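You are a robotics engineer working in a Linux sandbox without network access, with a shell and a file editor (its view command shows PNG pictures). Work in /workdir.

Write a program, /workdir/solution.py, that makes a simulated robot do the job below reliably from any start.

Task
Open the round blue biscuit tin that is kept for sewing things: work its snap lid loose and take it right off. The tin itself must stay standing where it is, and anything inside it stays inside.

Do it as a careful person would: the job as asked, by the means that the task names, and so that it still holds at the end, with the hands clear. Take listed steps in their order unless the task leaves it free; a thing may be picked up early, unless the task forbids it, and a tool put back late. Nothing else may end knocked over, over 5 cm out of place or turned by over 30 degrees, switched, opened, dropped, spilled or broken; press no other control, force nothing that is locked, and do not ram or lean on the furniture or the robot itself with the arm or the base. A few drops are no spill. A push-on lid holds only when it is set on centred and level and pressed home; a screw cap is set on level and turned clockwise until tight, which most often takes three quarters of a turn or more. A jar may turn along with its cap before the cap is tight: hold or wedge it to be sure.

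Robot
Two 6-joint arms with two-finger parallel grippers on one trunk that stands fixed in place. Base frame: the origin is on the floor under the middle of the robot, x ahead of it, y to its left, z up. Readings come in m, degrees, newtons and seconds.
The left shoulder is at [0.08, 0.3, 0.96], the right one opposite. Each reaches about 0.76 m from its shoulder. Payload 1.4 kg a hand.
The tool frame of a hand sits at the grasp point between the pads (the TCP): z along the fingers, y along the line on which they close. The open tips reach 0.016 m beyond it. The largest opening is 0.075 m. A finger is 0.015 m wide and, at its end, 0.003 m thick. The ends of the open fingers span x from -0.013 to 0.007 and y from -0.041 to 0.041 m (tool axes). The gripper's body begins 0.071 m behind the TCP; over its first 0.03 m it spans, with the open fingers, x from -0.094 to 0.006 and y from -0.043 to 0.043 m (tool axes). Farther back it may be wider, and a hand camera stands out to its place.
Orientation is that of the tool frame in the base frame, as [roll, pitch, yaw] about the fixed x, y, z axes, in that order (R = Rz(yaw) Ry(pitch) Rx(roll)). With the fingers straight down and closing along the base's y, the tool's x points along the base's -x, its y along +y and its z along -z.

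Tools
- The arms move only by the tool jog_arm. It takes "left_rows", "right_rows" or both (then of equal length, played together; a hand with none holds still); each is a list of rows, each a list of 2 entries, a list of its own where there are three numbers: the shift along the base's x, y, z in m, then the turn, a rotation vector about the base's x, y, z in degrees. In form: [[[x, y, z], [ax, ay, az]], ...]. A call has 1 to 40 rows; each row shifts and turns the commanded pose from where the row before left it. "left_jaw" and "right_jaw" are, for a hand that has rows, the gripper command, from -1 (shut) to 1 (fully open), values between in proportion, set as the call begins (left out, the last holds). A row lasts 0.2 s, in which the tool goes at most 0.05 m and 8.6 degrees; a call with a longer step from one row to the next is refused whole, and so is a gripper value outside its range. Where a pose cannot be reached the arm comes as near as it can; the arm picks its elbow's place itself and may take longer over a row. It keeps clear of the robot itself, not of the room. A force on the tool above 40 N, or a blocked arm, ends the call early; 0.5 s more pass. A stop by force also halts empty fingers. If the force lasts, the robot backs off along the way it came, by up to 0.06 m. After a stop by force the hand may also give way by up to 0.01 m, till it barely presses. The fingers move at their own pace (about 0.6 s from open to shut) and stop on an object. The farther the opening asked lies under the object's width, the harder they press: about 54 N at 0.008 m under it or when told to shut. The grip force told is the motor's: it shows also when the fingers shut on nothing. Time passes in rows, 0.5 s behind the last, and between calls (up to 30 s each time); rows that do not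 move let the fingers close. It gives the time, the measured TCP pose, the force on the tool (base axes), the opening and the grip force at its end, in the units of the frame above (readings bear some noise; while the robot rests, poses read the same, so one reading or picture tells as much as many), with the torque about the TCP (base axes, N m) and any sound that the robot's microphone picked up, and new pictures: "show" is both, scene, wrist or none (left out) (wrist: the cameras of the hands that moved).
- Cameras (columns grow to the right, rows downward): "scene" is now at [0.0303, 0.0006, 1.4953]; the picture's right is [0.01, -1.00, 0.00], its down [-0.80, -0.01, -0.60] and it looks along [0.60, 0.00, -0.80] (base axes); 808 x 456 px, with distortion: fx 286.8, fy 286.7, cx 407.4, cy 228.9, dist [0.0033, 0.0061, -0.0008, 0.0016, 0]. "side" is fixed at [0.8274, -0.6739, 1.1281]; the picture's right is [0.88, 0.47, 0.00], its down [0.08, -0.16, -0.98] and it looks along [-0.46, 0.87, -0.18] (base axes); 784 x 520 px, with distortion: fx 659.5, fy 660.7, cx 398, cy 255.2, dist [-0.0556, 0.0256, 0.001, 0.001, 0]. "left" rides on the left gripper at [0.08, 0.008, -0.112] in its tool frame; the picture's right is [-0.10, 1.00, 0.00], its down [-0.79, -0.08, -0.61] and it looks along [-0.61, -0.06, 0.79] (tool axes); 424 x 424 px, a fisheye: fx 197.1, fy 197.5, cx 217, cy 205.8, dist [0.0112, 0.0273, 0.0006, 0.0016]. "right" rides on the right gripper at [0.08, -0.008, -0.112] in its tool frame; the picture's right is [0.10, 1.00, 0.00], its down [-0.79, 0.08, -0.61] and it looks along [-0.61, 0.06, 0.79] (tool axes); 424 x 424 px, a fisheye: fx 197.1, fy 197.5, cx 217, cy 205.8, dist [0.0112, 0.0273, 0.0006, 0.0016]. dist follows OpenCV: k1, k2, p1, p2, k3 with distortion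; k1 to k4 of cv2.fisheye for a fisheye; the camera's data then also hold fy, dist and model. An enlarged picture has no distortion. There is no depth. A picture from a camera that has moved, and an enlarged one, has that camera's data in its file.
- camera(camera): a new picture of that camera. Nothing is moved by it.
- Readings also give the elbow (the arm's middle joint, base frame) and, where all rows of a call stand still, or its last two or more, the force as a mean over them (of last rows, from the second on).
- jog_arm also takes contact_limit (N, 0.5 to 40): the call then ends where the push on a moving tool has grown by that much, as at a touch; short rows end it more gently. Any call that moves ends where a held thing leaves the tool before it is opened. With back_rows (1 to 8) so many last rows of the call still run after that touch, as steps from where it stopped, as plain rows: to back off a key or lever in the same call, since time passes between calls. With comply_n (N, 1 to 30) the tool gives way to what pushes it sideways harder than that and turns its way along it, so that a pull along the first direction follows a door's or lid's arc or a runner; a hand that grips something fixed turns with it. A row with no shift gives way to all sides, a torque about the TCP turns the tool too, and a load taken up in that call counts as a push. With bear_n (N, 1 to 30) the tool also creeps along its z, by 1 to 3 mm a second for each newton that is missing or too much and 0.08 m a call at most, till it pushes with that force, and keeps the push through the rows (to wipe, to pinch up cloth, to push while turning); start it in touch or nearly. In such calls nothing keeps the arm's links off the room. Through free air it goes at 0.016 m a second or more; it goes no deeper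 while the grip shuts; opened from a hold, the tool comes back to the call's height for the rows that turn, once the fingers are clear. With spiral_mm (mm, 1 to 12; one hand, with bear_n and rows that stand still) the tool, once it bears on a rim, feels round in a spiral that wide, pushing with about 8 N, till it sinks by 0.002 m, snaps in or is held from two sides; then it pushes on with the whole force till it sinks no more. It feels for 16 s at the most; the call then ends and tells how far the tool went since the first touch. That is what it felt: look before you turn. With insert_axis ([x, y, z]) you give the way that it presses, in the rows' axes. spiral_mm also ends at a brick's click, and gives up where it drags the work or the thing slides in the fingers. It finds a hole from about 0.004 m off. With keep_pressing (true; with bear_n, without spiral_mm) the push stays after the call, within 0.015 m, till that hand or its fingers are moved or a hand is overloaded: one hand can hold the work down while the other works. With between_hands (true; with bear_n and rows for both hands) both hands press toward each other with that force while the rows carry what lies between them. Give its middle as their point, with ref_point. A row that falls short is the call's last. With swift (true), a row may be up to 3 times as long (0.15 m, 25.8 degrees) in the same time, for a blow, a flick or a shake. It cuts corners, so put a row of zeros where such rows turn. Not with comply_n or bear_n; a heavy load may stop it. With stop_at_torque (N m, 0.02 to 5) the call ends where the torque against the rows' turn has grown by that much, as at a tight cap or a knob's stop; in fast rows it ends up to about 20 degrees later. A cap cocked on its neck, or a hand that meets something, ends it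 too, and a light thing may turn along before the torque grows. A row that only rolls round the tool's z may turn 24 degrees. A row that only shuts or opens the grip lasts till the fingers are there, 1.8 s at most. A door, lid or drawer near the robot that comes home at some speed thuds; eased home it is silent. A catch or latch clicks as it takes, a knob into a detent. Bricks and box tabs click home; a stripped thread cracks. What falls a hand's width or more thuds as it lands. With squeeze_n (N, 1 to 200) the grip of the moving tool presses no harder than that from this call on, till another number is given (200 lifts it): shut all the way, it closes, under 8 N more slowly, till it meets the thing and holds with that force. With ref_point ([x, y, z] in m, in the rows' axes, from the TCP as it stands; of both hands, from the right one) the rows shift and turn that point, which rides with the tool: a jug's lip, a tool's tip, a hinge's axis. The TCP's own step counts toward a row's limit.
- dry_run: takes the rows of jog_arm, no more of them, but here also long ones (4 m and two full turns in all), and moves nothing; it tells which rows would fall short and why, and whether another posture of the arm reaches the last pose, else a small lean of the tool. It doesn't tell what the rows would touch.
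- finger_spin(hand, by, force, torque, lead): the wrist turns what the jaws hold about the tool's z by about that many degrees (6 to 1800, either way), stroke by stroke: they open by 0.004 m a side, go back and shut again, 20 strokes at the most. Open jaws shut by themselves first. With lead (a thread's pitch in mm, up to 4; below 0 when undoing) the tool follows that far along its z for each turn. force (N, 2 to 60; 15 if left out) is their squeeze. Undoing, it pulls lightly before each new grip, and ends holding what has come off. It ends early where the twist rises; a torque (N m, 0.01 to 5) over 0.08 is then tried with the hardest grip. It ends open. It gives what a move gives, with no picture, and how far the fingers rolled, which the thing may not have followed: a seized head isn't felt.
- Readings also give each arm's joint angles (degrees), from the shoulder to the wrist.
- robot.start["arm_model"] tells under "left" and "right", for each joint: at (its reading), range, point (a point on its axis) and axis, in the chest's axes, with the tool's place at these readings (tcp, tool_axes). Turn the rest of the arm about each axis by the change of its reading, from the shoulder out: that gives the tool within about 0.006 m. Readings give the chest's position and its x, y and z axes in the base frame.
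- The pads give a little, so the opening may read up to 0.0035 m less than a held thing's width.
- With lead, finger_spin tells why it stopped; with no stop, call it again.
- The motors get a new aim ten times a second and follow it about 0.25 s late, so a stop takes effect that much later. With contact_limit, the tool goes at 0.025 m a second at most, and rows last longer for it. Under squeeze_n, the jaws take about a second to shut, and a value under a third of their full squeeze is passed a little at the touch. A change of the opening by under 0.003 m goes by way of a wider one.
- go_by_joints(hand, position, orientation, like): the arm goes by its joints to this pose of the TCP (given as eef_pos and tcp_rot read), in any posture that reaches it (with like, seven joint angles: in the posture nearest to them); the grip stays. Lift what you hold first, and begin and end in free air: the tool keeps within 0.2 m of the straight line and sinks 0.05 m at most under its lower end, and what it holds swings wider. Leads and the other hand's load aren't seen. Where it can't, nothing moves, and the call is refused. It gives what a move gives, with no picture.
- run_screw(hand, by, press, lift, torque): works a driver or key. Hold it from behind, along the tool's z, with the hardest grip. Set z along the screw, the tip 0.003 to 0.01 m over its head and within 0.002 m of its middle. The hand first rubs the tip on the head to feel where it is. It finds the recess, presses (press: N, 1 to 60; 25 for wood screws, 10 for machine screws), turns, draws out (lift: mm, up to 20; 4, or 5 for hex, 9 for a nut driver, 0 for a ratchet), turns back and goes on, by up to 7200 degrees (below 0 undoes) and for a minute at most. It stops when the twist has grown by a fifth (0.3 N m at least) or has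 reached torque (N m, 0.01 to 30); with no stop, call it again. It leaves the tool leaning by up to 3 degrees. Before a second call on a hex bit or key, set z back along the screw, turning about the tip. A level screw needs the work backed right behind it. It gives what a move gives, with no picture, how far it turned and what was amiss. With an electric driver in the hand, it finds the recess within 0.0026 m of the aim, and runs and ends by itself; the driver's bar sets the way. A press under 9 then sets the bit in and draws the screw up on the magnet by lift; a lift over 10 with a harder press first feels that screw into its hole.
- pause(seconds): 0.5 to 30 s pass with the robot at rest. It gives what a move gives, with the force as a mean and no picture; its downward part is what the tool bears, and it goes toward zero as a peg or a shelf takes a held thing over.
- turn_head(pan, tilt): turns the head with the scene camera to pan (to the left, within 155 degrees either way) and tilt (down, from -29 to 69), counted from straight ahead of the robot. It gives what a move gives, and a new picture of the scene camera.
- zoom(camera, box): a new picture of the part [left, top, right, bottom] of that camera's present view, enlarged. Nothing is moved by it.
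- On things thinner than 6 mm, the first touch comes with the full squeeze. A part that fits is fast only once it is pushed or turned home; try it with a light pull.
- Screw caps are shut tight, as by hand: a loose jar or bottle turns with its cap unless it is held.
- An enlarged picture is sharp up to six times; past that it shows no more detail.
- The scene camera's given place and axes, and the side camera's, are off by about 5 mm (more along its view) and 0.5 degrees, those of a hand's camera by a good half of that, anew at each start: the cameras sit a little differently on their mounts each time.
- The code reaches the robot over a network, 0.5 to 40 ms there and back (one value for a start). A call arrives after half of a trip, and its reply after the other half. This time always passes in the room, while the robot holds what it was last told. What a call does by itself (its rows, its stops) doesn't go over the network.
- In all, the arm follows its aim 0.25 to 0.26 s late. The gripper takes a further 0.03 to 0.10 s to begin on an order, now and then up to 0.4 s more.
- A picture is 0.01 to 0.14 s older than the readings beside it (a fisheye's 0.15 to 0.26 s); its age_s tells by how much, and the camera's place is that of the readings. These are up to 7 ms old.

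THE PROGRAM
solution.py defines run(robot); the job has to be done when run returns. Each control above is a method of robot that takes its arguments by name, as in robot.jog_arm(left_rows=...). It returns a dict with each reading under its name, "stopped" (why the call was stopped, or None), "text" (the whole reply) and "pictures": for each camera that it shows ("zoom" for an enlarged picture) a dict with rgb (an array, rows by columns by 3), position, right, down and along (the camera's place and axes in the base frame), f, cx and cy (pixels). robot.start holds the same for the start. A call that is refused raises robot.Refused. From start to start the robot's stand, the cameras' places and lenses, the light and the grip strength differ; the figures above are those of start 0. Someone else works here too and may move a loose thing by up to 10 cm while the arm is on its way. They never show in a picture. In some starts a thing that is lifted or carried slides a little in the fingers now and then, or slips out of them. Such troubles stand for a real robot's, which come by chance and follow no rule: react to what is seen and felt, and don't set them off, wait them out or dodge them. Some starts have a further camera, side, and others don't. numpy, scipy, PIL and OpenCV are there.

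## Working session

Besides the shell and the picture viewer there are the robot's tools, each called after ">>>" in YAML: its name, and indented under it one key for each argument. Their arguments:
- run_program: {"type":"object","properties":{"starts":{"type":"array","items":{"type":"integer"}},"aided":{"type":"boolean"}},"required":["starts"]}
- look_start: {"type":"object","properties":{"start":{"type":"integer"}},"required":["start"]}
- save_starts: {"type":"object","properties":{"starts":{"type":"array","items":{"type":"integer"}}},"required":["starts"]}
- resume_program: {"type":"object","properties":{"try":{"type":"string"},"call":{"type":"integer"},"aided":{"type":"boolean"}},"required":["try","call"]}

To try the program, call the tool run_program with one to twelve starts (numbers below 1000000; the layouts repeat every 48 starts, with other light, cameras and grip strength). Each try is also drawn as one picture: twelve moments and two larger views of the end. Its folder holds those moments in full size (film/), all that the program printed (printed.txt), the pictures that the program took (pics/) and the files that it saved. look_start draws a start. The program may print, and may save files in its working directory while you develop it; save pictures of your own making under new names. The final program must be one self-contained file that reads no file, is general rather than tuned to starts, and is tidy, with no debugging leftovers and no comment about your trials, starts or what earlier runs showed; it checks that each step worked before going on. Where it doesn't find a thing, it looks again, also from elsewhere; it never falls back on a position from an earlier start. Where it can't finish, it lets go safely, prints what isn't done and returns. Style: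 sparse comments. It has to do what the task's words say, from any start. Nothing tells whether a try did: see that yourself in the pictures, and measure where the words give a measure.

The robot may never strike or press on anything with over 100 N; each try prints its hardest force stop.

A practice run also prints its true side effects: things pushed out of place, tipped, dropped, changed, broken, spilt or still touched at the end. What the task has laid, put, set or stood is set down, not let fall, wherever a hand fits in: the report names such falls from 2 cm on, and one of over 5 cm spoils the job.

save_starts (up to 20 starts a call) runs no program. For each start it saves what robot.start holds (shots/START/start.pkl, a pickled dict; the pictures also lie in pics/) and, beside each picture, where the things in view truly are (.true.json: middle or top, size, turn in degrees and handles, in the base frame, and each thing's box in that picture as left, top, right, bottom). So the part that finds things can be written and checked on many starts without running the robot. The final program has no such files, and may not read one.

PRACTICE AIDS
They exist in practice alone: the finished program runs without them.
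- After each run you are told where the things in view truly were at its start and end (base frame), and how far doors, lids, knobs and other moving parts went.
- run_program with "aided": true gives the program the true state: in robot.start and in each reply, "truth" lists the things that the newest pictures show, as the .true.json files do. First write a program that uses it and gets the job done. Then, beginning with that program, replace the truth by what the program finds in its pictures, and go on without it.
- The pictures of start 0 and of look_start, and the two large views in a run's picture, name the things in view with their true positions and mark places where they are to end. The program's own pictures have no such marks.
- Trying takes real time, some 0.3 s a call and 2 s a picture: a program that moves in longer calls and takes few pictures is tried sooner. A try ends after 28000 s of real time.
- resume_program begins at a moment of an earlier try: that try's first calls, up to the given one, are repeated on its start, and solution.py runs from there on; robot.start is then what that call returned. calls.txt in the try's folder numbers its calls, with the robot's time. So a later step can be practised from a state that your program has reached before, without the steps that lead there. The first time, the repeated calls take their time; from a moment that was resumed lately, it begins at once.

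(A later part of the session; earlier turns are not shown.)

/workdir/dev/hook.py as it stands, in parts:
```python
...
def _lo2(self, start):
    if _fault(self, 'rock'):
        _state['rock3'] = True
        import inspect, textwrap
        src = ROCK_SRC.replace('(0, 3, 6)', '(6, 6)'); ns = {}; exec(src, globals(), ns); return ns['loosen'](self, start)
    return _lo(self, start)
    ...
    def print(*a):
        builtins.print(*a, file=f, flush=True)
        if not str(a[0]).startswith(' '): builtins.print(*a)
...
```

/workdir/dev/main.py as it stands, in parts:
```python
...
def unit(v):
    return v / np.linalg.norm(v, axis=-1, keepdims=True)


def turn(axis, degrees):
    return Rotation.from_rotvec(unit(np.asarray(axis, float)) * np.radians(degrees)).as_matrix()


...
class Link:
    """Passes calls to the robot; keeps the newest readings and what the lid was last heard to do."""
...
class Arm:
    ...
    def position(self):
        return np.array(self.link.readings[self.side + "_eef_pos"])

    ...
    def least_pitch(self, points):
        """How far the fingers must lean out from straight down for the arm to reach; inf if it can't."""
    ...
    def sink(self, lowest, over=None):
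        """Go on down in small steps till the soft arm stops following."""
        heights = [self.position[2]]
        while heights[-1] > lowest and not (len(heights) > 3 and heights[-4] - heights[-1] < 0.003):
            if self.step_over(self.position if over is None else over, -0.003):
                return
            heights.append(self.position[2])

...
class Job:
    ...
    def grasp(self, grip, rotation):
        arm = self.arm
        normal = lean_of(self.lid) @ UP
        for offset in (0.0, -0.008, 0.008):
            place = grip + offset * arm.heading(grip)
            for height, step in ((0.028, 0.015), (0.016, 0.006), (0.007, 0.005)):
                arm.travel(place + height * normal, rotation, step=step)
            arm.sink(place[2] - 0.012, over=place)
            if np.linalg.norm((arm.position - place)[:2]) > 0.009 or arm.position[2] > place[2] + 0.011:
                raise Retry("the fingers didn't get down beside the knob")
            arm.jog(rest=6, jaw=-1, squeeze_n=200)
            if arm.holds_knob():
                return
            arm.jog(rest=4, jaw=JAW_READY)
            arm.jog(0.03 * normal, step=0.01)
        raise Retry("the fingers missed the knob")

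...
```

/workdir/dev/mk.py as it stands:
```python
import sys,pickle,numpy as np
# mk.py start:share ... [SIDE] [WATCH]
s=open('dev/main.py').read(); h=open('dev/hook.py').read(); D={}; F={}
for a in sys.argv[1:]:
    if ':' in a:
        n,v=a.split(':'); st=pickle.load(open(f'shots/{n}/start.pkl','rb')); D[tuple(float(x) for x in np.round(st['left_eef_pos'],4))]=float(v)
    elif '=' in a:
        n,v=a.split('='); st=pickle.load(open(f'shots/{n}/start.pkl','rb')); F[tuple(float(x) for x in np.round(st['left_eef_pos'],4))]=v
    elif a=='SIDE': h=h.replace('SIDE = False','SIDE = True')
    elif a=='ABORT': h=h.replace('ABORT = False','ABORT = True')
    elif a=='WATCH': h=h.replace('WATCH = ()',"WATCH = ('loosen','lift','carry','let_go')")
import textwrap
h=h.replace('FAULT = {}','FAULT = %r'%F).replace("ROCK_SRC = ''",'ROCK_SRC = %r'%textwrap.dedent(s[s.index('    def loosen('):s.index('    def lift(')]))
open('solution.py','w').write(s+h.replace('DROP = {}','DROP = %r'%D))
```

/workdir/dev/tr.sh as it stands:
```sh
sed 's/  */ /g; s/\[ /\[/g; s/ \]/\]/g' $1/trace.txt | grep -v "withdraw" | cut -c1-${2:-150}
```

```bash
cd /workdir && sh dev/tr.sh runs/016_start28 150 | sed -n '1,42p'; echo; sh dev/tr.sh runs/016_start31 150 | sed -n '8,36p'
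```

```text
 fit f=308 2 [0.6841 -0.005 0.8785] [0. -0.] sup 0.94 ('true', [0.679, 0.0, 0.888], 0, [0.679, 0.0, 0.842])
 fit f=1103 2 [0.682 -0.0064 0.8805] [0. -0.] sup 0.91 ('true', [0.679, 0.0, 0.888], 0, [0.679, 0.0, 0.842])
 plan left [0.672 0.2236 0.7935] 61.0
 3.5 approach l [0. 0. 0.1152] -> [0.396, 0.2984, 0.9941] p0.6 e71 F [-3.7, -0.8, -2.4] o 0.0562 
 6.8 approach l [0.1873 -0.2562 0.0064] -> [0.583, 0.0432, 1.0141] p61.2 e82 F [-2.3, 1.8, 0.0] o 0.0562 
 fit f=197 2 [0.6826 -0.0046 0.8916] [0.8 -1.7] sup 0.71 ('true', [0.679, 0.0, 0.888], 0, [0.679, 0.0, 0.842])
 9.0 approach l [0.052 -0.0295 -0.0504] -> [0.6335, 0.0153, 0.9591] p61.6 e70 F [-4.3, 2.9, 0.4] o 0.0562 
 foot [0. 0.]
 fit f=197 2 [0.6811 -0.0035 0.8924] [0.8 -1.8] sup 0.63 ('true', [0.679, 0.0, 0.888], 0, [0.679, 0.0, 0.842])
 grip [0.6727 -0.0013 0.9055]
 10.9 grasp l [0.0392 -0.0166 -0.0256] -> [0.6757, -0.0048, 0.9374] p61.7 e48 F [-9.7, 5.3, -1.9] o 0.0562 
 12.3 grasp l [-0.003 0.0035 -0.0159] -> [0.6712, -0.0014, 0.9115] p60.2 e52 F [4.8, -2.8, 0.7] o 0.0562 
 13.2 grasp l [0.0015 0.0001 0.001] -> [0.6714, -0.0012, 0.9113] p60.2 e52 F [-3.6, 1.3, -0.9] o 0.0562 
 14.1 grasp l [0.0013 -0.0001 -0.003] -> [0.6722, -0.001, 0.9121] p60.3 e52 F [-7.0, 2.3, -0.9] o 0.0562 
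 15.1 grasp l [0.0005 -0.0003 -0.003] -> [0.6733, -0.0014, 0.914] p60.7 e52 F [-7.8, 4.0, -0.5] o 0.0562 
 16.0 grasp l [-0.0006 0.0001 -0.003] -> [0.6758, -0.0023, 0.9167] p61.6 e52 F [0.4, -0.7, 1.4] o 0.0562 
Looking again: the fingers didn't get down beside the knob.
 17.3 let_go l [0. 0. 0.] -> [0.6757, -0.0023, 0.9166] p61.6 e52 F [-0.2, -0.1, 1.4] o 0.0562 
 19.1 let_go l [-0.0063 0.0031 0.07] -> [0.6691, 0.001, 0.9645] p60.0 e43 F [-0.5, 0.1, -2.4] o 0.0562 
 20.2 let_go l [-0.0539 0.0264 0.036] -> [0.616, 0.0266, 1.0064] p60.1 e67 F [10.1, -5.6, 2.3] o 0.0562 
 23.3 let_go l [-0.2183 0.2717 -0.0059] -> [0.3946, 0.2968, 1.0056] p0.6 e68 F [-3.6, -0.8, -2.7] o 0.0562 
 fit f=308 2 [0.6847 -0.0056 0.8782] [-0. -0.] sup 0.95 ('true', [0.679, 0.0, 0.888], 0, [0.679, 0.0, 0.842])
 fit f=1104 2 [0.682 -0.0064 0.8805] [0. -0.] sup 0.93 ('true', [0.679, 0.0, 0.888], 0, [0.679, 0.0, 0.842])
 plan left [0.662 0.2286 0.7935] 61.0
 28.6 approach l [0.1886 -0.2546 -0.0052] -> [0.5835, 0.0466, 1.009] p61.4 e84 F [-2.4, 0.2, 0.7] o 0.0562 
 fit f=197 2 [0.6822 -0.0047 0.8913] [0.8 -1.7] sup 0.73 ('true', [0.679, 0.0, 0.888], 0, [0.679, 0.0, 0.842])
 30.9 approach l [0.0513 -0.0328 -0.048] -> [0.6373, 0.0151, 0.9588] p61.4 e68 F [-7.3, 4.6, -1.2] o 0.0562 
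 foot [0. 0.]
 fit f=197 2 [0.6813 -0.0031 0.8921] [0.8 -1.8] sup 0.64 ('true', [0.679, 0.0, 0.888], 0, [0.679, 0.0, 0.842])
 grip [0.673 -0.0009 0.9053]
 32.8 grasp l [0.0357 -0.016 -0.0255] -> [0.6718, -0.0021, 0.9353] p61.8 e52 F [-11.7, 5.8, -0.8] o 0.0562 
 34.1 grasp l [0.0012 0.0012 -0.014] -> [0.6736, -0.0027, 0.9235] p61.7 e52 F [4.0, -2.4, 2.0] o 0.0562 
 35.4 grasp l [-0.0006 0.0018 -0.0112] -> [0.6725, -0.0011, 0.9108] p61.5 e55 F [1.3, -1.4, 1.6] o 0.0562 
 36.4 grasp l [0.0005 0.0002 -0.003] -> [0.6727, -0.0019, 0.91] p61.7 e55 F [-5.1, 2.5, 2.1] o 0.0562 
 37.3 grasp l [0.0003 0.001 -0.003] -> [0.6739, -0.0011, 0.9092] p62.1 e55 F [0.5, 0.3, 2.8] o 0.0562 
 38.2 grasp l [-0.0009 0.0002 -0.003] -> [0.6756, -0.002, 0.9091] p62.8 e56 F [2.1, -0.6, 2.5] o 0.0562 
 40.3 grasp l [0. 0. 0.] -> [0.6763, -0.0004, 0.9093] p63.0 e56 F [-2.1, 1.4, 1.4] o 0.0195 
 41.3 loosen l [0. 0. 0.006] -> [0.6754, -0.0006, 0.9093] p62.6 e56 F [-6.3, 2.7, -1.3] o 0.0195 heard: pop 
 42.3 loosen l [0.0009 0.0002 0.006] -> [0.676, 0.0007, 0.9103] p62.0 e54 F [4.6, -2.3, 0.3] o 0.0195 
 43.2 loosen l [0.0003 -0.0011 0.006] -> [0.6755, 0.0004, 0.9103] p61.7 e54 F [-5.8, 2.8, -2.1] o 0.0195 
 44.1 loosen l [0.0008 -0.0008 0.006] -> [0.6747, 0.0005, 0.9146] p61.1 e52 F [-7.1, 3.8, -2.2] o 0.0195 
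 45.1 loosen l [0.0016 -0.0009 0.006] -> [0.6747, -0.0, 0.9194] p60.5 e50 F [-9.5, 4.2, -2.2] o 0.0195 

 foot [0. 0.001]
 fit f=197 2 [0.6803 -0.0077 0.9023] [-1.1 -2.4] sup 0.65 ('true', [0.679, 0.0, 0.888], 0, [0.679, 0.0, 0.842])
 grip [0.6713 -0.0033 0.9144]
 11.3 grasp l [0.0399 -0.0199 -0.0243] -> [0.6742, -0.0051, 0.9466] p63.2 e50 F [-10.1, 5.9, -0.6] o 0.056 
 12.6 grasp l [-0.0029 0.0018 -0.0162] -> [0.6712, -0.0039, 0.9258] p62.1 e54 F [8.3, -3.2, 0.3] o 0.056 
 13.8 grasp l [0.0001 0.0006 -0.0044] -> [0.6708, -0.0031, 0.921] p61.9 e55 F [-6.6, 3.0, 0.6] o 0.056 
 14.7 grasp l [0.0005 -0.0002 -0.003] -> [0.671, -0.0037, 0.9215] p62.2 e55 F [0.4, -0.9, 0.9] o 0.056 
 15.6 grasp l [0.0003 0.0004 -0.003] -> [0.6719, -0.0034, 0.9213] p62.5 e55 F [1.9, -0.4, 1.3] o 0.056 
 16.5 grasp l [-0.0006 0.0001 -0.003] -> [0.6714, -0.0041, 0.9184] p62.5 e56 F [2.3, -0.8, 0.7] o 0.056 
 18.7 grasp l [0. 0. 0.] -> [0.6722, -0.0025, 0.9179] p62.5 e56 F [-0.1, -0.1, 1.4] o 0.02 
 19.6 loosen l [0. 0. 0.006] -> [0.672, -0.0025, 0.9183] p62.5 e56 F [-1.7, 1.5, -0.6] o 0.02 
 20.6 loosen l [0.0002 0. 0.006] -> [0.6715, -0.0021, 0.9191] p62.1 e55 F [-3.1, 2.4, -1.0] o 0.02 heard: pop 
 21.6 loosen l [0.0007 -0.0004 0.006] -> [0.6715, -0.0019, 0.9226] p61.8 e54 F [-5.8, 4.0, -1.9] o 0.02 
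 22.5 loosen l [0.0007 -0.0006 0.006] -> [0.6716, -0.0021, 0.9292] p61.6 e52 F [-6.8, 3.9, -2.3] o 0.02 
 23.7 lift l [0.0006 -0.0004 0.013] -> [0.6714, -0.0026, 0.932] p61.5 e52 F [-2.2, 1.7, -1.1] o 0.02 
 24.8 lift l [0.0008 0.0001 0.013] -> [0.6717, -0.0023, 0.9337] p61.7 e52 F [6.3, -3.1, -2.0] o 0.02 
 25.9 lift l [0.0005 -0.0002 0.013] -> [0.6713, -0.0023, 0.944] p62.5 e52 F [0.9, -0.3, -4.4] o 0.02 
 27.1 lift l [0.0009 -0.0002 0.013] -> [0.673, -0.0029, 0.9631] p63.2 e48 F [-3.5, 1.4, -3.9] o 0.02 
 foot [0. -0.001]
 28.5 carry l [-0.0038 0.0694 0.0148] -> [0.6683, 0.0633, 0.9773] p62.8 e63 F [-0.8, 0.3, -3.5] o 0.02 
 30.4 carry l [-0.0061 0.1642 0.0006] -> [0.6629, 0.2273, 0.9801] p62.7 e81 F [5.6, -1.3, 0.0] o 0.02 
 32.4 carry l [-0.0007 0.0002 -0.1091] -> [0.6587, 0.2273, 0.8889] p58.2 e88 F [-4.0, 0.2, 0.4] o 0.02 
 34.3 carry l [0. 0. -0.042] -> [0.6619, 0.2271, 0.8514] p58.7 e90 F [2.7, 0.0, 2.1] o 0.02 
 35.2 let_go l [0. 0. -0.003] -> [0.6633, 0.2275, 0.85] p59.1 e90 F [-5.1, 0.1, 2.0] o 0.02 
 36.2 let_go l [0. 0. -0.003] -> [0.6646, 0.2272, 0.8494] p59.4 e90 F [-0.9, -0.1, 1.4] o 0.02 
 37.1 let_go l [0. 0. -0.003] -> [0.6655, 0.2268, 0.8487] p59.8 e90 F [-0.1, -1.3, 2.0] o 0.02 
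 38.5 let_go l [0. 0. 0.] -> [0.664, 0.2267, 0.8458] p59.7 e90 F [-0.4, -0.3, 0.8] o 0.0206 
 39.4 let_go l [0. 0. -0.003] -> [0.6645, 0.2268, 0.845] p59.9 e90 F [-1.1, -0.6, 1.7] o 0.0206 
 40.8 let_go l [0. 0. -0.003] -> [0.6658, 0.2268, 0.8446] p60.3 e90 F [-4.2, 0.0, 3.2] o 0.0207 
```

```bash
cd /workdir && cat > dev/t12.py <<'E'
import sys,pickle,numpy as np
sys.path.insert(0,'dev')
from main import *
np.set_printoptions(precision=3,suppress=True,linewidth=200)
class R: start=pickle.load(open('shots/0/start.pkl','rb'))
L=Link(R); arms=[Arm(L,s) for s in ('left','right')]
xs=np.arange(.56,.84,.02); print('      ',xs)
for a in arms:
    print(a.side)
    for y in np.arange(.16,-.18,-.04): print('%.2f'%y,a.least_pitch(np.c_[xs,0*xs+y,0*xs+.947]))
E
python3 dev/t12.py
```

```text
       [0.56 0.58 0.6  0.62 0.64 0.66 0.68 0.7  0.72 0.74 0.76 0.78 0.8  0.82]
left
0.16 [45. 45. 45. 45. 45. 45. 47. 52. 56. 61. 67. 74. 82. inf]
0.12 [45. 45. 45. 45. 45. 45. 49. 54. 59. 64. 70. 77. inf inf]
0.08 [45. 45. 45. 45. 45. 48. 52. 57. 62. 67. 74. 82. inf inf]
0.04 [45. 45. 45. 45. 47. 51. 56. 61. 66. 72. 79. inf inf inf]
-0.00 [45. 45. 45. 47. 51. 55. 60. 65. 71. 78. inf inf inf inf]
-0.04 [45. 45. 48. 52. 56. 60. 65. 71. 77. inf inf inf inf inf]
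-0.08 [45. 49. 53. 57. 61. 66. 71. 78. inf inf inf inf inf inf]
-0.12 [51. 55. 59. 63. 68. 73. 80. inf inf inf inf inf inf inf]
-0.16 [58. 61. 66. 71. 76. inf inf inf inf inf inf inf inf inf]
right
0.16 [58. 61. 66. 71. 76. inf inf inf inf inf inf inf inf inf]
0.12 [51. 55. 59. 63. 68. 73. 80. inf inf inf inf inf inf inf]
0.08 [45. 49. 53. 57. 61. 66. 71. 78. inf inf inf inf inf inf]
0.04 [45. 45. 48. 52. 56. 60. 65. 71. 77. inf inf inf inf inf]
-0.00 [45. 45. 45. 47. 51. 55. 60. 65. 71. 78. inf inf inf inf]
-0.04 [45. 45. 45. 45. 47. 51. 56. 61. 66. 72. 79. inf inf inf]
-0.08 [45. 45. 45. 45. 45. 48. 52. 57. 62. 67. 74. 82. inf inf]
-0.12 [45. 45. 45. 45. 45. 45. 49. 54. 59. 64. 70. 77. inf inf]
-0.16 [45. 45. 45. 45. 45. 45. 47. 52. 56. 61. 67. 74. 82. inf]
```

```bash
cd /workdir && python3 - <<'E'
s=open('dev/main.py').read()
a='''            arm.sink(place[2] - 0.012, over=place)
'''
b='''            arm.sink(place[2] - 0.012, over=place)
            if arm.position[2] > place[2] + 0.007:
                arm.sink(place[2] - 0.012, over=place)
'''
assert s.count(a)==1; open('dev/main.py','w').write(s.replace(a,b))
h=open('dev/hook.py').read()
h=h.replace("ROCK_SRC.replace('(0, 3, 6)', '(6, 6)')","ROCK_SRC.replace('(0, 3, 6)', '(6, 6)').replace('pull > 0.015 and not self.link.lid_loose', 'pull < 0.015')")
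open('dev/hook.py','w').write(h)
E
python3 dev/mk.py 34=rock 35=moved 36:0.42 37:0.25
```

```text
(no output)
```

>>> run_program:
  starts: [34,35,36,37]
  aided: true

```text
start 34: the program ran to its end; ended at 56 s after 51 calls; force stops 0; side effects: none; picture: runs/017_start34/film.png
truly, at the start (base frame, m): biscuit tin middle [0.679, 0.0, 0.842], turned -45.0 degrees; clothes brush middle [0.414, 0.209, 0.816], turned -33.0 degrees; curved ruler middle [0.743, 0.497, 0.801], turned -52.0 degrees; lid middle [0.679, 0.0, 0.888], turned -45.0 degrees
truly, at the end (base frame, m): biscuit tin middle [0.675, 0.002, 0.842], turned -45.0 degrees; clothes brush middle [0.414, 0.209, 0.816], turned -33.0 degrees; lid middle [0.703, 0.234, 0.817], turned -25.0 degrees; pattern weight middle [0.686, -0.037, 0.823], turned -45.0 degrees; pattern weight middle [0.636, 0.012, 0.823], turned -45.0 degrees; curved ruler middle [0.743, 0.497, 0.801], turned -52.0 degrees
Done: the lid is off and lies beside the tin.

start 35: the program ran to its end; ended at 64 s after 56 calls; force stops 0; side effects: none; picture: runs/017_start35/film.png
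truly, at the start (base frame, m): biscuit tin middle [0.643, -0.035, 0.842], turned -45.0 degrees; clothes brush middle [0.378, 0.173, 0.816], turned -33.0 degrees; curved ruler middle [0.708, 0.461, 0.801], turned -52.0 degrees; lid middle [0.643, -0.035, 0.888], turned -45.0 degrees
truly, at the end (base frame, m): biscuit tin middle [0.639, -0.034, 0.842], turned -45.0 degrees; clothes brush middle [0.378, 0.173, 0.816], turned -33.0 degrees; lid middle [0.621, 0.192, 0.817], turned -25.0 degrees; curved ruler middle [0.708, 0.461, 0.801], turned -52.0 degrees; pattern weight middle [0.65, -0.073, 0.823], turned -45.0 degrees; pattern weight middle [0.6, -0.024, 0.823], turned -45.0 degrees; pattern weight middle [0.668, -0.006, 0.823], turned -45.0 degrees
Looking again: the lid is no longer where it was.
Done: the lid is off and lies beside the tin.

start 36: the program ran to its end; ended at 101 s after 89 calls; force stops 0; side effects: none; picture: runs/017_start36/film.png
truly, at the start (base frame, m): biscuit tin middle [0.714, 0.035, 0.842], turned -45.0 degrees; clothes brush middle [0.449, 0.244, 0.816], turned -33.0 degrees; lid middle [0.714, 0.035, 0.888], turned -45.0 degrees; curved ruler middle [0.778, 0.532, 0.801], turned -52.0 degrees
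truly, at the end (base frame, m): biscuit tin middle [0.712, 0.036, 0.842], turned -45.0 degrees; clothes brush middle [0.449, 0.244, 0.816], turned -33.0 degrees; lid middle [0.727, 0.279, 0.817], turned -65.0 degrees; pattern weight middle [0.673, 0.046, 0.823], turned -45.0 degrees; pattern weight middle [0.722, -0.003, 0.823], turned -45.0 degrees
Looking again: the lid slipped out of the fingers.
Done: the lid is off and lies beside the tin.

start 37: the program ran to its end; ended at 89 s after 81 calls; force stops 0; side effects: none; picture: runs/017_start37/film.png
truly, at the start (base frame, m): biscuit tin middle [0.679, 0.0, 0.842], turned -45.0 degrees; clothes brush middle [0.414, 0.209, 0.816], turned -33.0 degrees; curved ruler middle [0.743, 0.497, 0.801], turned -52.0 degrees; lid middle [0.679, 0.0, 0.888], turned -45.0 degrees
truly, at the end (base frame, m): biscuit tin middle [0.673, 0.002, 0.842], turned -45.0 degrees; clothes brush middle [0.414, 0.209, 0.816], turned -33.0 degrees; lid middle [0.674, 0.239, 0.817], turned -37.0 degrees; pattern weight middle [0.684, -0.037, 0.823], turned -45.0 degrees; pattern weight middle [0.634, 0.012, 0.823], turned -45.0 degrees; curved ruler middle [0.743, 0.497, 0.801], turned -52.0 degrees; pattern weight middle [0.702, 0.03, 0.823], turned -45.0 degrees
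Looking again: the lid slipped out of the fingers.
Done: the lid is off and lies beside the tin.
```

```bash
cd /workdir && cp dev/main.py solution.py && python3 -c "import solution" && (python3 -m pyflakes solution.py 2>&1 | head); wc -l solution.py; awk 'length>120' solution.py; grep -n "truth\|open(\|pickle\|print(\|#" solution.py; python3 - <<'E'
import re
s=open('solution.py').read()
for n in set(re.findall(r'def (\w+)',s)+re.findall(r'^([A-Z_]+) =',s,re.M)):
    if len(re.findall(r'\b'+n+r'\b',s))<2: print('unused',n)
E
```

```text
python3.13: No module named pyflakes
691 solution.py
13:# A pose is five numbers: the middle of the lid's top face (for the tin: of the shut lid's) and a lean
14:# about the base's x and y. A solid is a cylinder with rounded edges, placed relative to a pose.
27:TABLE_PITCH = 57.0  # with the fingers any flatter, the hand camera meets the table before the lid does
28:DROOP = 4.0  # degrees that the wrist gives way when it takes up the lid
191:                    knee = np.where(miss < 0, 1.0, 2.0)  # hidden parts pull edges inward, never outward
556:        # The readings' lean error sits mostly in the wrist: it turns the camera's view, not the arm's moves.
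680:                print("Done: the lid is off and lies beside the tin.")
685:            print(f"Looking again: {trouble}.")
687:            print(f"Stopping: {trouble}.")
691:    print("Not done:", "the lid was not seen to lie clear of the tin." if job.pulled else "the tin is still shut.")
unused turn
unused run
```

>>> run_program:
  starts: [101,202,303,404,505,606,707,808,909,1010,1111,1212]

```text
start 101: the program ran to its end; ended at 52 s after 46 calls; force stops 0; side effects: none; picture: runs/018_start101/film.png
truly, at the start (base frame, m): biscuit tin middle [0.608, 0.0, 0.842], turned -45.0 degrees; clothes brush middle [0.343, 0.209, 0.816], turned -33.0 degrees; curved ruler middle [0.672, 0.497, 0.801], turned -52.0 degrees; lid middle [0.608, 0.0, 0.888], turned -45.0 degrees
truly, at the end (base frame, m): biscuit tin middle [0.606, 0.001, 0.842], turned -45.0 degrees; clothes brush middle [0.343, 0.209, 0.816], turned -33.0 degrees; lid middle [0.619, 0.229, 0.817], turned -24.0 degrees; pattern weight middle [0.617, -0.038, 0.823], turned -45.0 degrees; curved ruler middle [0.672, 0.497, 0.801], turned -52.0 degrees; pattern weight middle [0.567, 0.011, 0.823], turned -45.0 degrees; pattern weight middle [0.634, 0.029, 0.823], turned -45.0 degrees
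Done: the lid is off and lies beside the tin.

start 202: the program ran to its end; ended at 51 s after 46 calls; force stops 0; side effects: none; picture: runs/018_start202/film.png
truly, at the start (base frame, m): biscuit tin middle [0.608, 0.0, 0.842], turned -45.0 degrees; clothes brush middle [0.343, 0.209, 0.816], turned -33.0 degrees; curved ruler middle [0.672, 0.497, 0.801], turned -52.0 degrees; lid middle [0.608, 0.0, 0.888], turned -45.0 degrees
truly, at the end (base frame, m): biscuit tin middle [0.606, 0.002, 0.842], turned -45.0 degrees; clothes brush middle [0.343, 0.209, 0.816], turned -33.0 degrees; lid middle [0.645, 0.227, 0.817], turned -22.0 degrees; pattern weight middle [0.617, -0.037, 0.823], turned -45.0 degrees; pattern weight middle [0.567, 0.013, 0.823], turned -45.0 degrees; curved ruler middle [0.672, 0.497, 0.801], turned -52.0 degrees; pattern weight middle [0.634, 0.03, 0.823], turned -45.0 degrees
Done: the lid is off and lies beside the tin.

start 303: the program ran to its end; ended at 53 s after 48 calls; force stops 0; side effects: none; picture: runs/018_start303/film.png
truly, at the start (base frame, m): biscuit tin middle [0.608, 0.0, 0.842], turned -45.0 degrees; clothes brush middle [0.343, 0.209, 0.816], turned -33.0 degrees; curved ruler middle [0.672, 0.497, 0.801], turned -52.0 degrees; lid middle [0.608, 0.0, 0.888], turned -45.0 degrees
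truly, at the end (base frame, m): biscuit tin middle [0.604, 0.001, 0.842], turned -45.0 degrees; clothes brush middle [0.343, 0.209, 0.816], turned -33.0 degrees; lid middle [0.62, 0.23, 0.817], turned -23.0 degrees; pattern weight middle [0.615, -0.038, 0.823], turned -45.0 degrees; pattern weight middle [0.565, 0.012, 0.823], turned -45.0 degrees; curved ruler middle [0.672, 0.497, 0.801], turned -52.0 degrees; pattern weight middle [0.632, 0.03, 0.823], turned -45.0 degrees
Done: the lid is off and lies beside the tin.

start 404: the program ran to its end; ended at 58 s after 51 calls; force stops 0; side effects: none; picture: runs/018_start404/film.png
truly, at the start (base frame, m): biscuit tin middle [0.608, 0.0, 0.842], turned -45.0 degrees; clothes brush middle [0.343, 0.209, 0.816], turned -33.0 degrees; curved ruler middle [0.672, 0.497, 0.801], turned -52.0 degrees; lid middle [0.608, 0.0, 0.888], turned -45.0 degrees
truly, at the end (base frame, m): biscuit tin middle [0.602, 0.002, 0.842], turned -45.0 degrees; clothes brush middle [0.343, 0.209, 0.816], turned -33.0 degrees; lid middle [0.649, 0.23, 0.817], turned -23.0 degrees; pattern weight middle [0.613, -0.037, 0.823], turned -45.0 degrees; pattern weight middle [0.563, 0.013, 0.823], turned -45.0 degrees; curved ruler middle [0.672, 0.497, 0.801], turned -52.0 degrees; pattern weight middle [0.63, 0.031, 0.823], turned -45.0 degrees
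Done: the lid is off and lies beside the tin.

start 505: the program ran to its end; ended at 55 s after 50 calls; force stops 0; side effects: none; picture: runs/018_start505/film.png
truly, at the start (base frame, m): biscuit tin middle [0.679, -0.071, 0.842], turned -45.0 degrees; clothes brush middle [0.414, 0.138, 0.816], turned -33.0 degrees; curved ruler middle [0.743, 0.426, 0.801], turned -52.0 degrees; lid middle [0.679, -0.071, 0.888], turned -45.0 degrees
truly, at the end (base frame, m): biscuit tin middle [0.674, -0.069, 0.842], turned -45.0 degrees; clothes brush middle [0.414, 0.138, 0.816], turned -33.0 degrees; lid middle [0.643, 0.156, 0.817], turned -29.0 degrees; pattern weight middle [0.635, -0.059, 0.823], turned -45.0 degrees; pattern weight middle [0.685, -0.108, 0.823], turned -45.0 degrees; curved ruler middle [0.743, 0.426, 0.801], turned -52.0 degrees; pattern weight middle [0.702, -0.041, 0.823], turned -45.0 degrees
Done: the lid is off and lies beside the tin.

start 606: the program ran to its end; ended at 50 s after 45 calls; force stops 0; side effects: none; picture: runs/018_start606/film.png
truly, at the start (base frame, m): biscuit tin middle [0.714, 0.035, 0.842], turned -45.0 degrees; clothes brush middle [0.449, 0.244, 0.816], turned -33.0 degrees; lid middle [0.714, 0.035, 0.888], turned -45.0 degrees; curved ruler middle [0.778, 0.532, 0.801], turned -52.0 degrees
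truly, at the end (base frame, m): biscuit tin middle [0.712, 0.035, 0.842], turned -45.0 degrees; clothes brush middle [0.449, 0.244, 0.816], turned -33.0 degrees; lid middle [0.713, 0.272, 0.817], turned -25.0 degrees; pattern weight middle [0.674, 0.046, 0.823], turned -45.0 degrees; pattern weight middle [0.723, -0.004, 0.823], turned -45.0 degrees
Done: the lid is off and lies beside the tin.

start 707: the program ran to its end; ended at 51 s after 45 calls; force stops 0; side effects: none; picture: runs/018_start707/film.png
truly, at the start (base frame, m): biscuit tin middle [0.643, -0.035, 0.842], turned -45.0 degrees; clothes brush middle [0.378, 0.173, 0.816], turned -33.0 degrees; curved ruler middle [0.708, 0.461, 0.801], turned -52.0 degrees; lid middle [0.643, -0.035, 0.888], turned -45.0 degrees
truly, at the end (base frame, m): biscuit tin middle [0.64, -0.034, 0.842], turned -45.0 degrees; clothes brush middle [0.378, 0.173, 0.816], turned -33.0 degrees; lid middle [0.62, 0.191, 0.817], turned -26.0 degrees; pattern weight middle [0.65, -0.073, 0.823], turned -45.0 degrees; pattern weight middle [0.601, -0.023, 0.823], turned -45.0 degrees; curved ruler middle [0.708, 0.461, 0.801], turned -52.0 degrees; pattern weight middle [0.668, -0.005, 0.823], turned -45.0 degrees
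Done: the lid is off and lies beside the tin.

start 808: the program ran to its end; ended at 56 s after 50 calls; force stops 0; side effects: none; picture: runs/018_start808/film.png
truly, at the start (base frame, m): biscuit tin middle [0.679, 0.0, 0.842], turned -45.0 degrees; clothes brush middle [0.414, 0.209, 0.816], turned -33.0 degrees; curved ruler middle [0.743, 0.497, 0.801], turned -52.0 degrees; lid middle [0.679, 0.0, 0.888], turned -45.0 degrees
truly, at the end (base frame, m): biscuit tin middle [0.674, 0.002, 0.842], turned -45.0 degrees; clothes brush middle [0.414, 0.209, 0.816], turned -33.0 degrees; lid middle [0.683, 0.231, 0.817], turned -26.0 degrees; pattern weight middle [0.685, -0.037, 0.823], turned -45.0 degrees; pattern weight middle [0.636, 0.012, 0.823], turned -45.0 degrees; curved ruler middle [0.743, 0.497, 0.801], turned -52.0 degrees
Done: the lid is off and lies beside the tin.

start 909: the program ran to its end; ended at 58 s after 51 calls; force stops 0; side effects: none; picture: runs/018_start909/film.png
truly, at the start (base frame, m): biscuit tin middle [0.679, 0.0, 0.842], turned -45.0 degrees; clothes brush middle [0.414, 0.209, 0.816], turned -33.0 degrees; curved ruler middle [0.743, 0.497, 0.801], turned -52.0 degrees; lid middle [0.679, 0.0, 0.888], turned -45.0 degrees
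truly, at the end (base frame, m): biscuit tin middle [0.675, 0.001, 0.842], turned -45.0 degrees; clothes brush middle [0.414, 0.209, 0.816], turned -33.0 degrees; lid middle [0.687, 0.225, 0.817], turned -27.0 degrees; pattern weight middle [0.686, -0.038, 0.823], turned -45.0 degrees; pattern weight middle [0.636, 0.011, 0.823], turned -45.0 degrees; curved ruler middle [0.743, 0.497, 0.801], turned -52.0 degrees; pattern weight middle [0.703, 0.029, 0.823], turned -45.0 degrees
Done: the lid is off and lies beside the tin.

start 1010: the program ran to its end; ended at 57 s after 50 calls; force stops 0; side effects: none; picture: runs/018_start1010/film.png
truly, at the start (base frame, m): biscuit tin middle [0.643, -0.035, 0.842], turned -45.0 degrees; clothes brush middle [0.378, 0.173, 0.816], turned -33.0 degrees; curved ruler middle [0.708, 0.461, 0.801], turned -52.0 degrees; lid middle [0.643, -0.035, 0.888], turned -45.0 degrees
truly, at the end (base frame, m): biscuit tin middle [0.639, -0.034, 0.842], turned -45.0 degrees; clothes brush middle [0.378, 0.173, 0.816], turned -33.0 degrees; lid middle [0.622, 0.184, 0.817], turned -26.0 degrees; pattern weight middle [0.65, -0.073, 0.823], turned -45.0 degrees; pattern weight middle [0.6, -0.023, 0.823], turned -45.0 degrees; curved ruler middle [0.708, 0.461, 0.801], turned -52.0 degrees; pattern weight middle [0.667, -0.005, 0.823], turned -45.0 degrees
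Done: the lid is off and lies beside the tin.

start 1111: the program ran to its end; ended at 50 s after 45 calls; force stops 0; side effects: none; picture: runs/018_start1111/film.png
truly, at the start (base frame, m): biscuit tin middle [0.643, -0.035, 0.842], turned -45.0 degrees; clothes brush middle [0.378, 0.173, 0.816], turned -33.0 degrees; curved ruler middle [0.708, 0.461, 0.801], turned -52.0 degrees; lid middle [0.643, -0.035, 0.888], turned -45.0 degrees
truly, at the end (base frame, m): biscuit tin middle [0.641, -0.035, 0.842], turned -45.0 degrees; clothes brush middle [0.378, 0.173, 0.816], turned -33.0 degrees; lid middle [0.622, 0.194, 0.817], turned -26.0 degrees; pattern weight middle [0.651, -0.073, 0.823], turned -45.0 degrees; pattern weight middle [0.602, -0.024, 0.823], turned -45.0 degrees; curved ruler middle [0.708, 0.461, 0.801], turned -52.0 degrees; pattern weight middle [0.669, -0.006, 0.823], turned -45.0 degrees
Done: the lid is off and lies beside the tin.

start 1212: the program ran to its end; ended at 51 s after 45 calls; force stops 0; side effects: none; picture: runs/018_start1212/film.png
truly, at the start (base frame, m): biscuit tin middle [0.643, -0.035, 0.842], turned -45.0 degrees; clothes brush middle [0.378, 0.173, 0.816], turned -33.0 degrees; curved ruler middle [0.708, 0.461, 0.801], turned -52.0 degrees; lid middle [0.643, -0.035, 0.888], turned -45.0 degrees
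truly, at the end (base frame, m): biscuit tin middle [0.641, -0.035, 0.842], turned -45.0 degrees; clothes brush middle [0.378, 0.173, 0.816], turned -33.0 degrees; lid middle [0.626, 0.191, 0.817], turned -26.0 degrees; pattern weight middle [0.652, -0.074, 0.823], turned -45.0 degrees; pattern weight middle [0.602, -0.024, 0.823], turned -45.0 degrees; curved ruler middle [0.708, 0.461, 0.801], turned -52.0 degrees; pattern weight middle [0.669, -0.007, 0.823], turned -45.0 degrees
Done: the lid is off and lies beside the tin.
```

```bash
cd /workdir && python3 - <<'E'
import glob
from PIL import Image, ImageDraw
ds=sorted(glob.glob('runs/018_*'),key=lambda d:int(d.split('start')[1]))
W=Image.new('RGB',(3*480,4*300))
for i,d in enumerate(ds):
    m=Image.open(d+'/film.png').convert('RGB').crop((60,680,540,980)); ImageDraw.Draw(m).text((3,3),d,fill=(255,255,0)); W.paste(m,(480*(i%3),300*(i//3)))
W.save('/tmp/m.png')
E
grep -n "\bturn(" solution.py; sed -n 436,691p solution.py
```

```text
46:def turn(axis, degrees):
        self.scene = None
        self.tin = None
        self.lid = None
        self.solids = CLOSED_TIN
        self.pulled = False

    def turn_head(self, pan, tilt):
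        reply = self.link.call("turn_head", pan=float(np.clip(pan, -150, 150)), tilt=float(np.clip(tilt, -25, 68)))
        self.scene = Picture(reply["pictures"]["scene"])

    def face(self, point):
        away = point - self.scene.position
        self.turn_head(*np.degrees([np.arctan2(away[1], away[0]), np.arctan2(-away[2], np.hypot(*away[:2]))]))

    def close_up(self, pose, radius=0.19):
        point = pose[:3] - 0.03 * UP
        size = np.array(self.scene.rgb.shape[1::-1])
        half = np.minimum(self.scene.f * radius / np.linalg.norm(point - self.scene.position) / size[1], 0.49) * size
        middle = np.clip(self.scene.project(point), half, size - 1 - half)
        box = [int(v) for v in np.r_[middle - half, middle + half]]
        return Picture(self.link.call("zoom", camera="scene", box=box)["pictures"]["zoom"])

    def spot_closed_tin(self):
        for mask in self.scene.blue_blobs()[:3]:
            guess = self.scene.rough_tin(mask)
            if np.hypot(*guess[:2]) > 1.5 or not 0.4 < guess[2] < 1.3:
                continue
            pose, support = self.scene.locate(guess, CLOSED_TIN, 1e-4, mask)
            if support > 0.4:
                return pose
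        return None

    def find_closed_tin(self):
        pose = self.spot_closed_tin()
        if pose is None:
            return False
        self.face(pose[:3])
        picture = self.close_up(pose)
        for mask in picture.blue_blobs()[:1]:
            pose, support = picture.locate(pose, CLOSED_TIN, 1e-4, mask)
            if support > 0.55:
                self.tin = self.lid = pose
                return True
        return False

    def find_loose_lid(self):
        tin = self.close_up(self.tin, 0.24).find_foot(self.tin)
        lid = None if tin is None else self.close_up(tin, 0.36).find_lid(tin)
        if lid is None:
            return False
        lean = lean_of(lid)
        self.tin, self.lid = tin, lid
        self.solids = LID, BODY._replace(origin=(tin - lid)[:3] @ lean, axes=lean.T)
        return True

    def survey(self):
        """Find the tin and its lid; failing that, take the hands out of the way and look round."""
        find = self.find_loose_lid if self.pulled else self.find_closed_tin
        self.scene = self.link.picture("scene")
        if find():
            return
        for arm in self.arms:
            arm.stand_aside()
        for tilt in (48, 25, 65):
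            for pan in (0, 35, -35):
                self.turn_head(pan, tilt)
                if find():
                    return
        raise GiveUp("the standing tin and its lid are not both to be seen")

    def lid_lies_clear(self):
        gap = np.linalg.norm((self.lid - self.tin)[:2]) - BODY.radius - LID.radius
        return gap > 0.005 and np.degrees(np.linalg.norm(self.lid[3:])) < 10

    def tin_shift(self):
        tin = self.close_up(self.tin).find_foot(self.tin)
        return np.inf if tin is None else np.linalg.norm(tin - self.tin)

    def plan(self):
        """Choose the arm and the place for the lid."""
        table = Table(self.scene, self.tin, self.scene.silhouette(self.lid, self.solids))
        options = []
        for arm in self.arms:
            cost, spot = table.best_spot(arm)
            pitch = self.grip_pitch(arm, self.lid, spot)
            options.append((cost + 0.003 * pitch + 0.02 * max(pitch - 70, 0), arm, spot))
        cost, arm, spot = min(options, key=lambda option: option[0])
        if not np.isfinite(cost):
            raise Retry("no arm reaches both the knob and a free place for the lid")
        return arm, spot

    def grip_pitch(self, arm, lid, spot):
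        """The pitch at which the arm can lift the lid and carry it to the spot."""
        raised = lid[:3] + (self.rise() + 0.015) * UP
        way = (spot - self.lid[:3]) * [1, 1, 0]
        return max(TABLE_PITCH, *arm.least_pitch(np.array([raised, raised + way])))

    def rise(self):
        return LIFT + self.tin[2] - self.lid[2]

    def see_from_hand(self, guess, lean_spread):
        """The lid's pose as the arm's own readings would have it."""
        for _ in range(2):
            picture = self.link.picture(self.arm.side)
            for mask in picture.blue_blobs()[:1]:
                pose, support = picture.locate(guess, self.solids, lean_spread, mask)
                if support > 0.35 and np.linalg.norm((pose - self.lid)[3:]) < 0.25:
                    return pose
            self.arm.jog(0.015 * UP - 0.03 * self.arm.heading(guess[:3]), rest=2)
        raise Retry("the hand camera doesn't make out the lid")

    def reading_error(self, seen):
        return lean_of(seen) @ lean_of(self.lid).T

    def grip_pose(self, seen, spot):
        """The fingers' corners rest on the lid, with the knob well inside the pads."""
        arm = self.arm
        normal = lean_of(seen) @ UP
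        rotation = arm.facing(seen[:3], min(self.grip_pitch(arm, seen, spot), PITCHES[-1]), normal)
        target = seen[:3] - normal * (normal @ rotation @ FINGER_CORNER) - 0.007 * arm.heading(seen[:3])
        # The readings' lean error sits mostly in the wrist: it turns the camera's view, not the arm's moves.
        return arm.position + (target - arm.position) @ self.reading_error(seen), rotation

    def approach(self, spot):
        arm, lid = self.arm, self.lid
        height = self.tin[2] + 0.12
        if arm.position[2] < height - 0.02:
            arm.travel(np.r_[arm.position[:2], height], arm.rotation, step=0.045, jaw=JAW_READY)
        rotation = arm.facing(lid[:3], self.grip_pitch(arm, lid, spot))
        arm.travel(np.r_[lid[:2], height] - 0.11 * arm.heading(lid[:3]), rotation, rest=2, jaw=JAW_READY)
        first = self.see_from_hand(lid, 0.1)
        if np.linalg.norm((first - lid)[:2]) > 0.06:
            raise Retry("the lid is no longer where it was")

        grip, rotation = self.grip_pose(first, spot)
        normal = lean_of(first) @ UP
        hover = max(0.035, 0.045 - normal @ rotation @ HAND_CAMERA)
        arm.travel(grip + hover * normal - 0.04 * arm.heading(grip), rotation, step=0.02, rest=2)
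        moved = self.tin_shift()
        seen = self.see_from_hand(first, 0.01)
        if moved > 0.015 or np.linalg.norm((seen - first)[:2]) > 0.025:
            raise Retry("the tin is no longer where it was")
        return seen

    def grasp(self, grip, rotation):
        arm = self.arm
        normal = lean_of(self.lid) @ UP
        for offset in (0.0, -0.008, 0.008):
            place = grip + offset * arm.heading(grip)
            for height, step in ((0.028, 0.015), (0.016, 0.006), (0.007, 0.005)):
                arm.travel(place + height * normal, rotation, step=step)
            arm.sink(place[2] - 0.012, over=place)
            if arm.position[2] > place[2] + 0.007:
                arm.sink(place[2] - 0.012, over=place)
            if np.linalg.norm((arm.position - place)[:2]) > 0.009 or arm.position[2] > place[2] + 0.011:
                raise Retry("the fingers didn't get down beside the knob")
            arm.jog(rest=6, jaw=-1, squeeze_n=200)
            if arm.holds_knob():
                return
            arm.jog(rest=4, jaw=JAW_READY)
            arm.jog(0.03 * normal, step=0.01)
        raise Retry("the fingers missed the knob")

    def check_hold(self):
        if not self.arm.holds_knob():
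            raise Retry("the lid slipped out of the fingers")

    def loosen(self, start):
        """Pull gently till the lid rises; if the tin comes along, put it back and rock the lid as well."""
        arm = self.arm
        self.pulled = True
        for rock in (0, 3, 6):
            for pull in np.arange(0.006, 0.09, 0.006):
                arm.step_over(start, 0.006)
                self.check_hold()
                if arm.position[2] > start[2] + 0.009:
                    if self.link.lid_loose or self.tin_shift() < 0.005:
                        return
                    break
                if rock and pull > 0.015 and not self.link.lid_loose:
                    for share in (1, -2, 1):
                        arm.jog(spin=share * rock * arm.heading(start))
            arm.jog(-pull * UP, step=0.004)
        raise GiveUp("the lid doesn't come loose")

    def lift(self, start):
        arm, height = self.arm, start[2] + self.rise()
        for step in range(14):
            missing = height - arm.position[2]
            if missing < 0.003 and step > 2:
                break
            arm.step_over(start, np.clip(missing, 0.003, 0.013), DROOP / 3 * (step < 3))
            self.check_hold()
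        if arm.position[2] < height - 0.01 or 0.025 < self.tin_shift():
            raise Retry("the lid didn't come clear of the tin")

    def carry(self, start, seen, spot):
        arm = self.arm
        rest = start + spot - LID.bottom * UP - self.lid[:3]
        upright = arm.frame(start).T @ self.reading_error(seen) @ UP
        pitch = np.degrees(np.arccos(-arm.rotation[2, 2]))
        for share in (0.3, 1.0):
            place = np.r_[(start + share * (rest - start))[:2], start[2] + self.rise() + 0.015]
            arm.move(place, arm.facing(place, pitch, arm.frame(place) @ upright), step=0.03)
            self.check_hold()
            if np.linalg.norm((arm.position - place)[:2]) > 0.03:
                raise Retry("the arm didn't get to the lid's place")

        level = pitch - DROOP
        pitch = max(min(level, TABLE_PITCH - np.degrees(upright[0])), arm.least_pitch(rest + 0.02 * UP) + DROOP / 2)
        clearance = 0.02 + LID.radius * np.sin(np.radians(abs(level - pitch)))
        arm.move(rest + clearance * UP, arm.facing(rest, pitch, arm.frame(rest) @ upright), step=0.02)
        self.check_hold()
        arm.jog(-max(arm.position[2] - rest[2], 0.015) * UP, step=0.008)

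    def let_go(self):
        """Lower a held lid till it is borne, let it swivel flat in a light grip, and take the hand away."""
        arm = self.arm
        if arm is None:
            return
        if arm.holds_knob():
            lowest = self.tin[2] + BODY.bottom - 0.02
            arm.sink(lowest)
            arm.jog(rest=4, jaw=-1, squeeze_n=3)
            arm.sink(lowest)
        arm.withdraw(self.tin[2] + 0.12)
        self.arm = None

    def move_lid(self):
        self.arm, spot = self.plan()
        seen = self.approach(spot)
        self.grasp(*self.grip_pose(seen, spot))
        start = self.arm.position
        self.loosen(start)
        self.lift(start)
        self.carry(start, seen, spot)


def run(robot):
    job = Job(robot)
    for attempts_left in range(ATTEMPTS, -1, -1):
        try:
            job.survey()
            if job.lid_lies_clear():
                print("Done: the lid is off and lies beside the tin.")
                return
            if attempts_left:
                job.move_lid()
        except Retry as trouble:
            print(f"Looking again: {trouble}.")
        except (GiveUp, robot.Refused) as trouble:
            print(f"Stopping: {trouble}.")
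            break
        finally:
            job.let_go()
    print("Not done:", "the lid was not seen to lie clear of the tin." if job.pulled else "the tin is still shut.")
```

View /tmp/m.png

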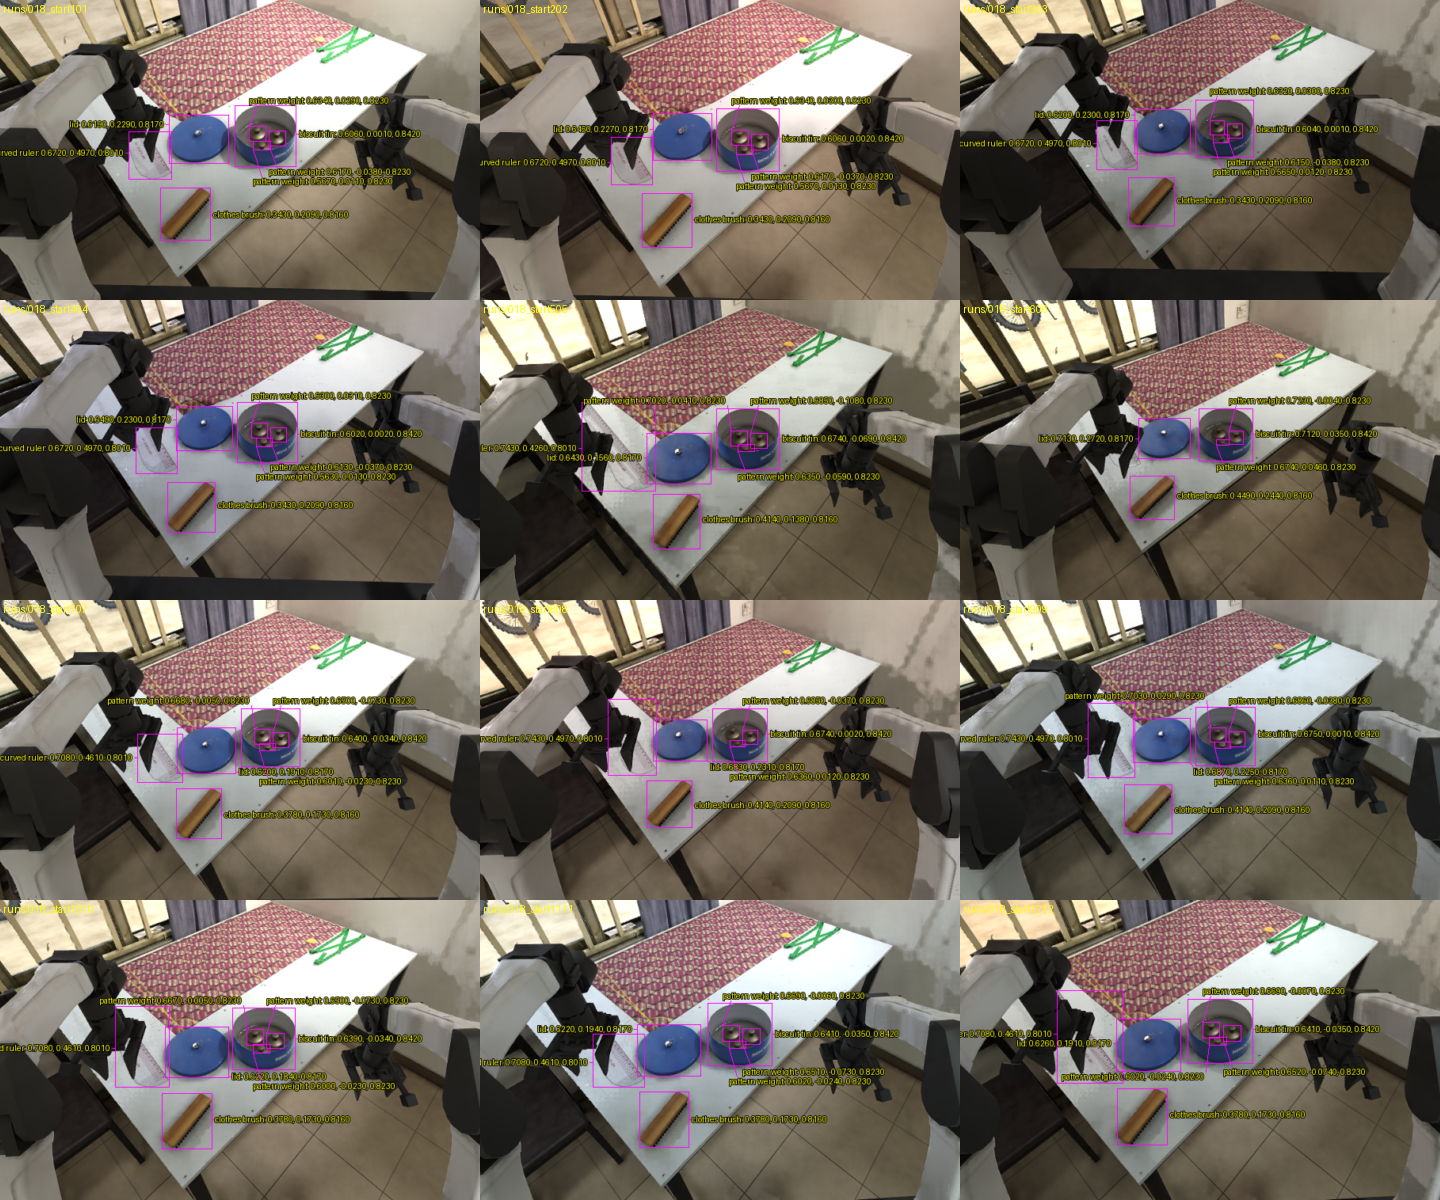

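```bash
cd /workdir && python3 - <<'E'
s=open('dev/main.py').read()
a='''def turn(axis, degrees):
    return Rotation.from_rotvec(unit(np.asarray(axis, float)) * np.radians(degrees)).as_matrix()


'''
assert s.count(a)==1; open('dev/main.py','w').write(s.replace(a,''))
E
cp dev/main.py solution.py && python3 -c "import solution" && md5sum solution.py
```

```text
85ebea0cba9c602aa24dbfedfb0da79b  solution.py
```

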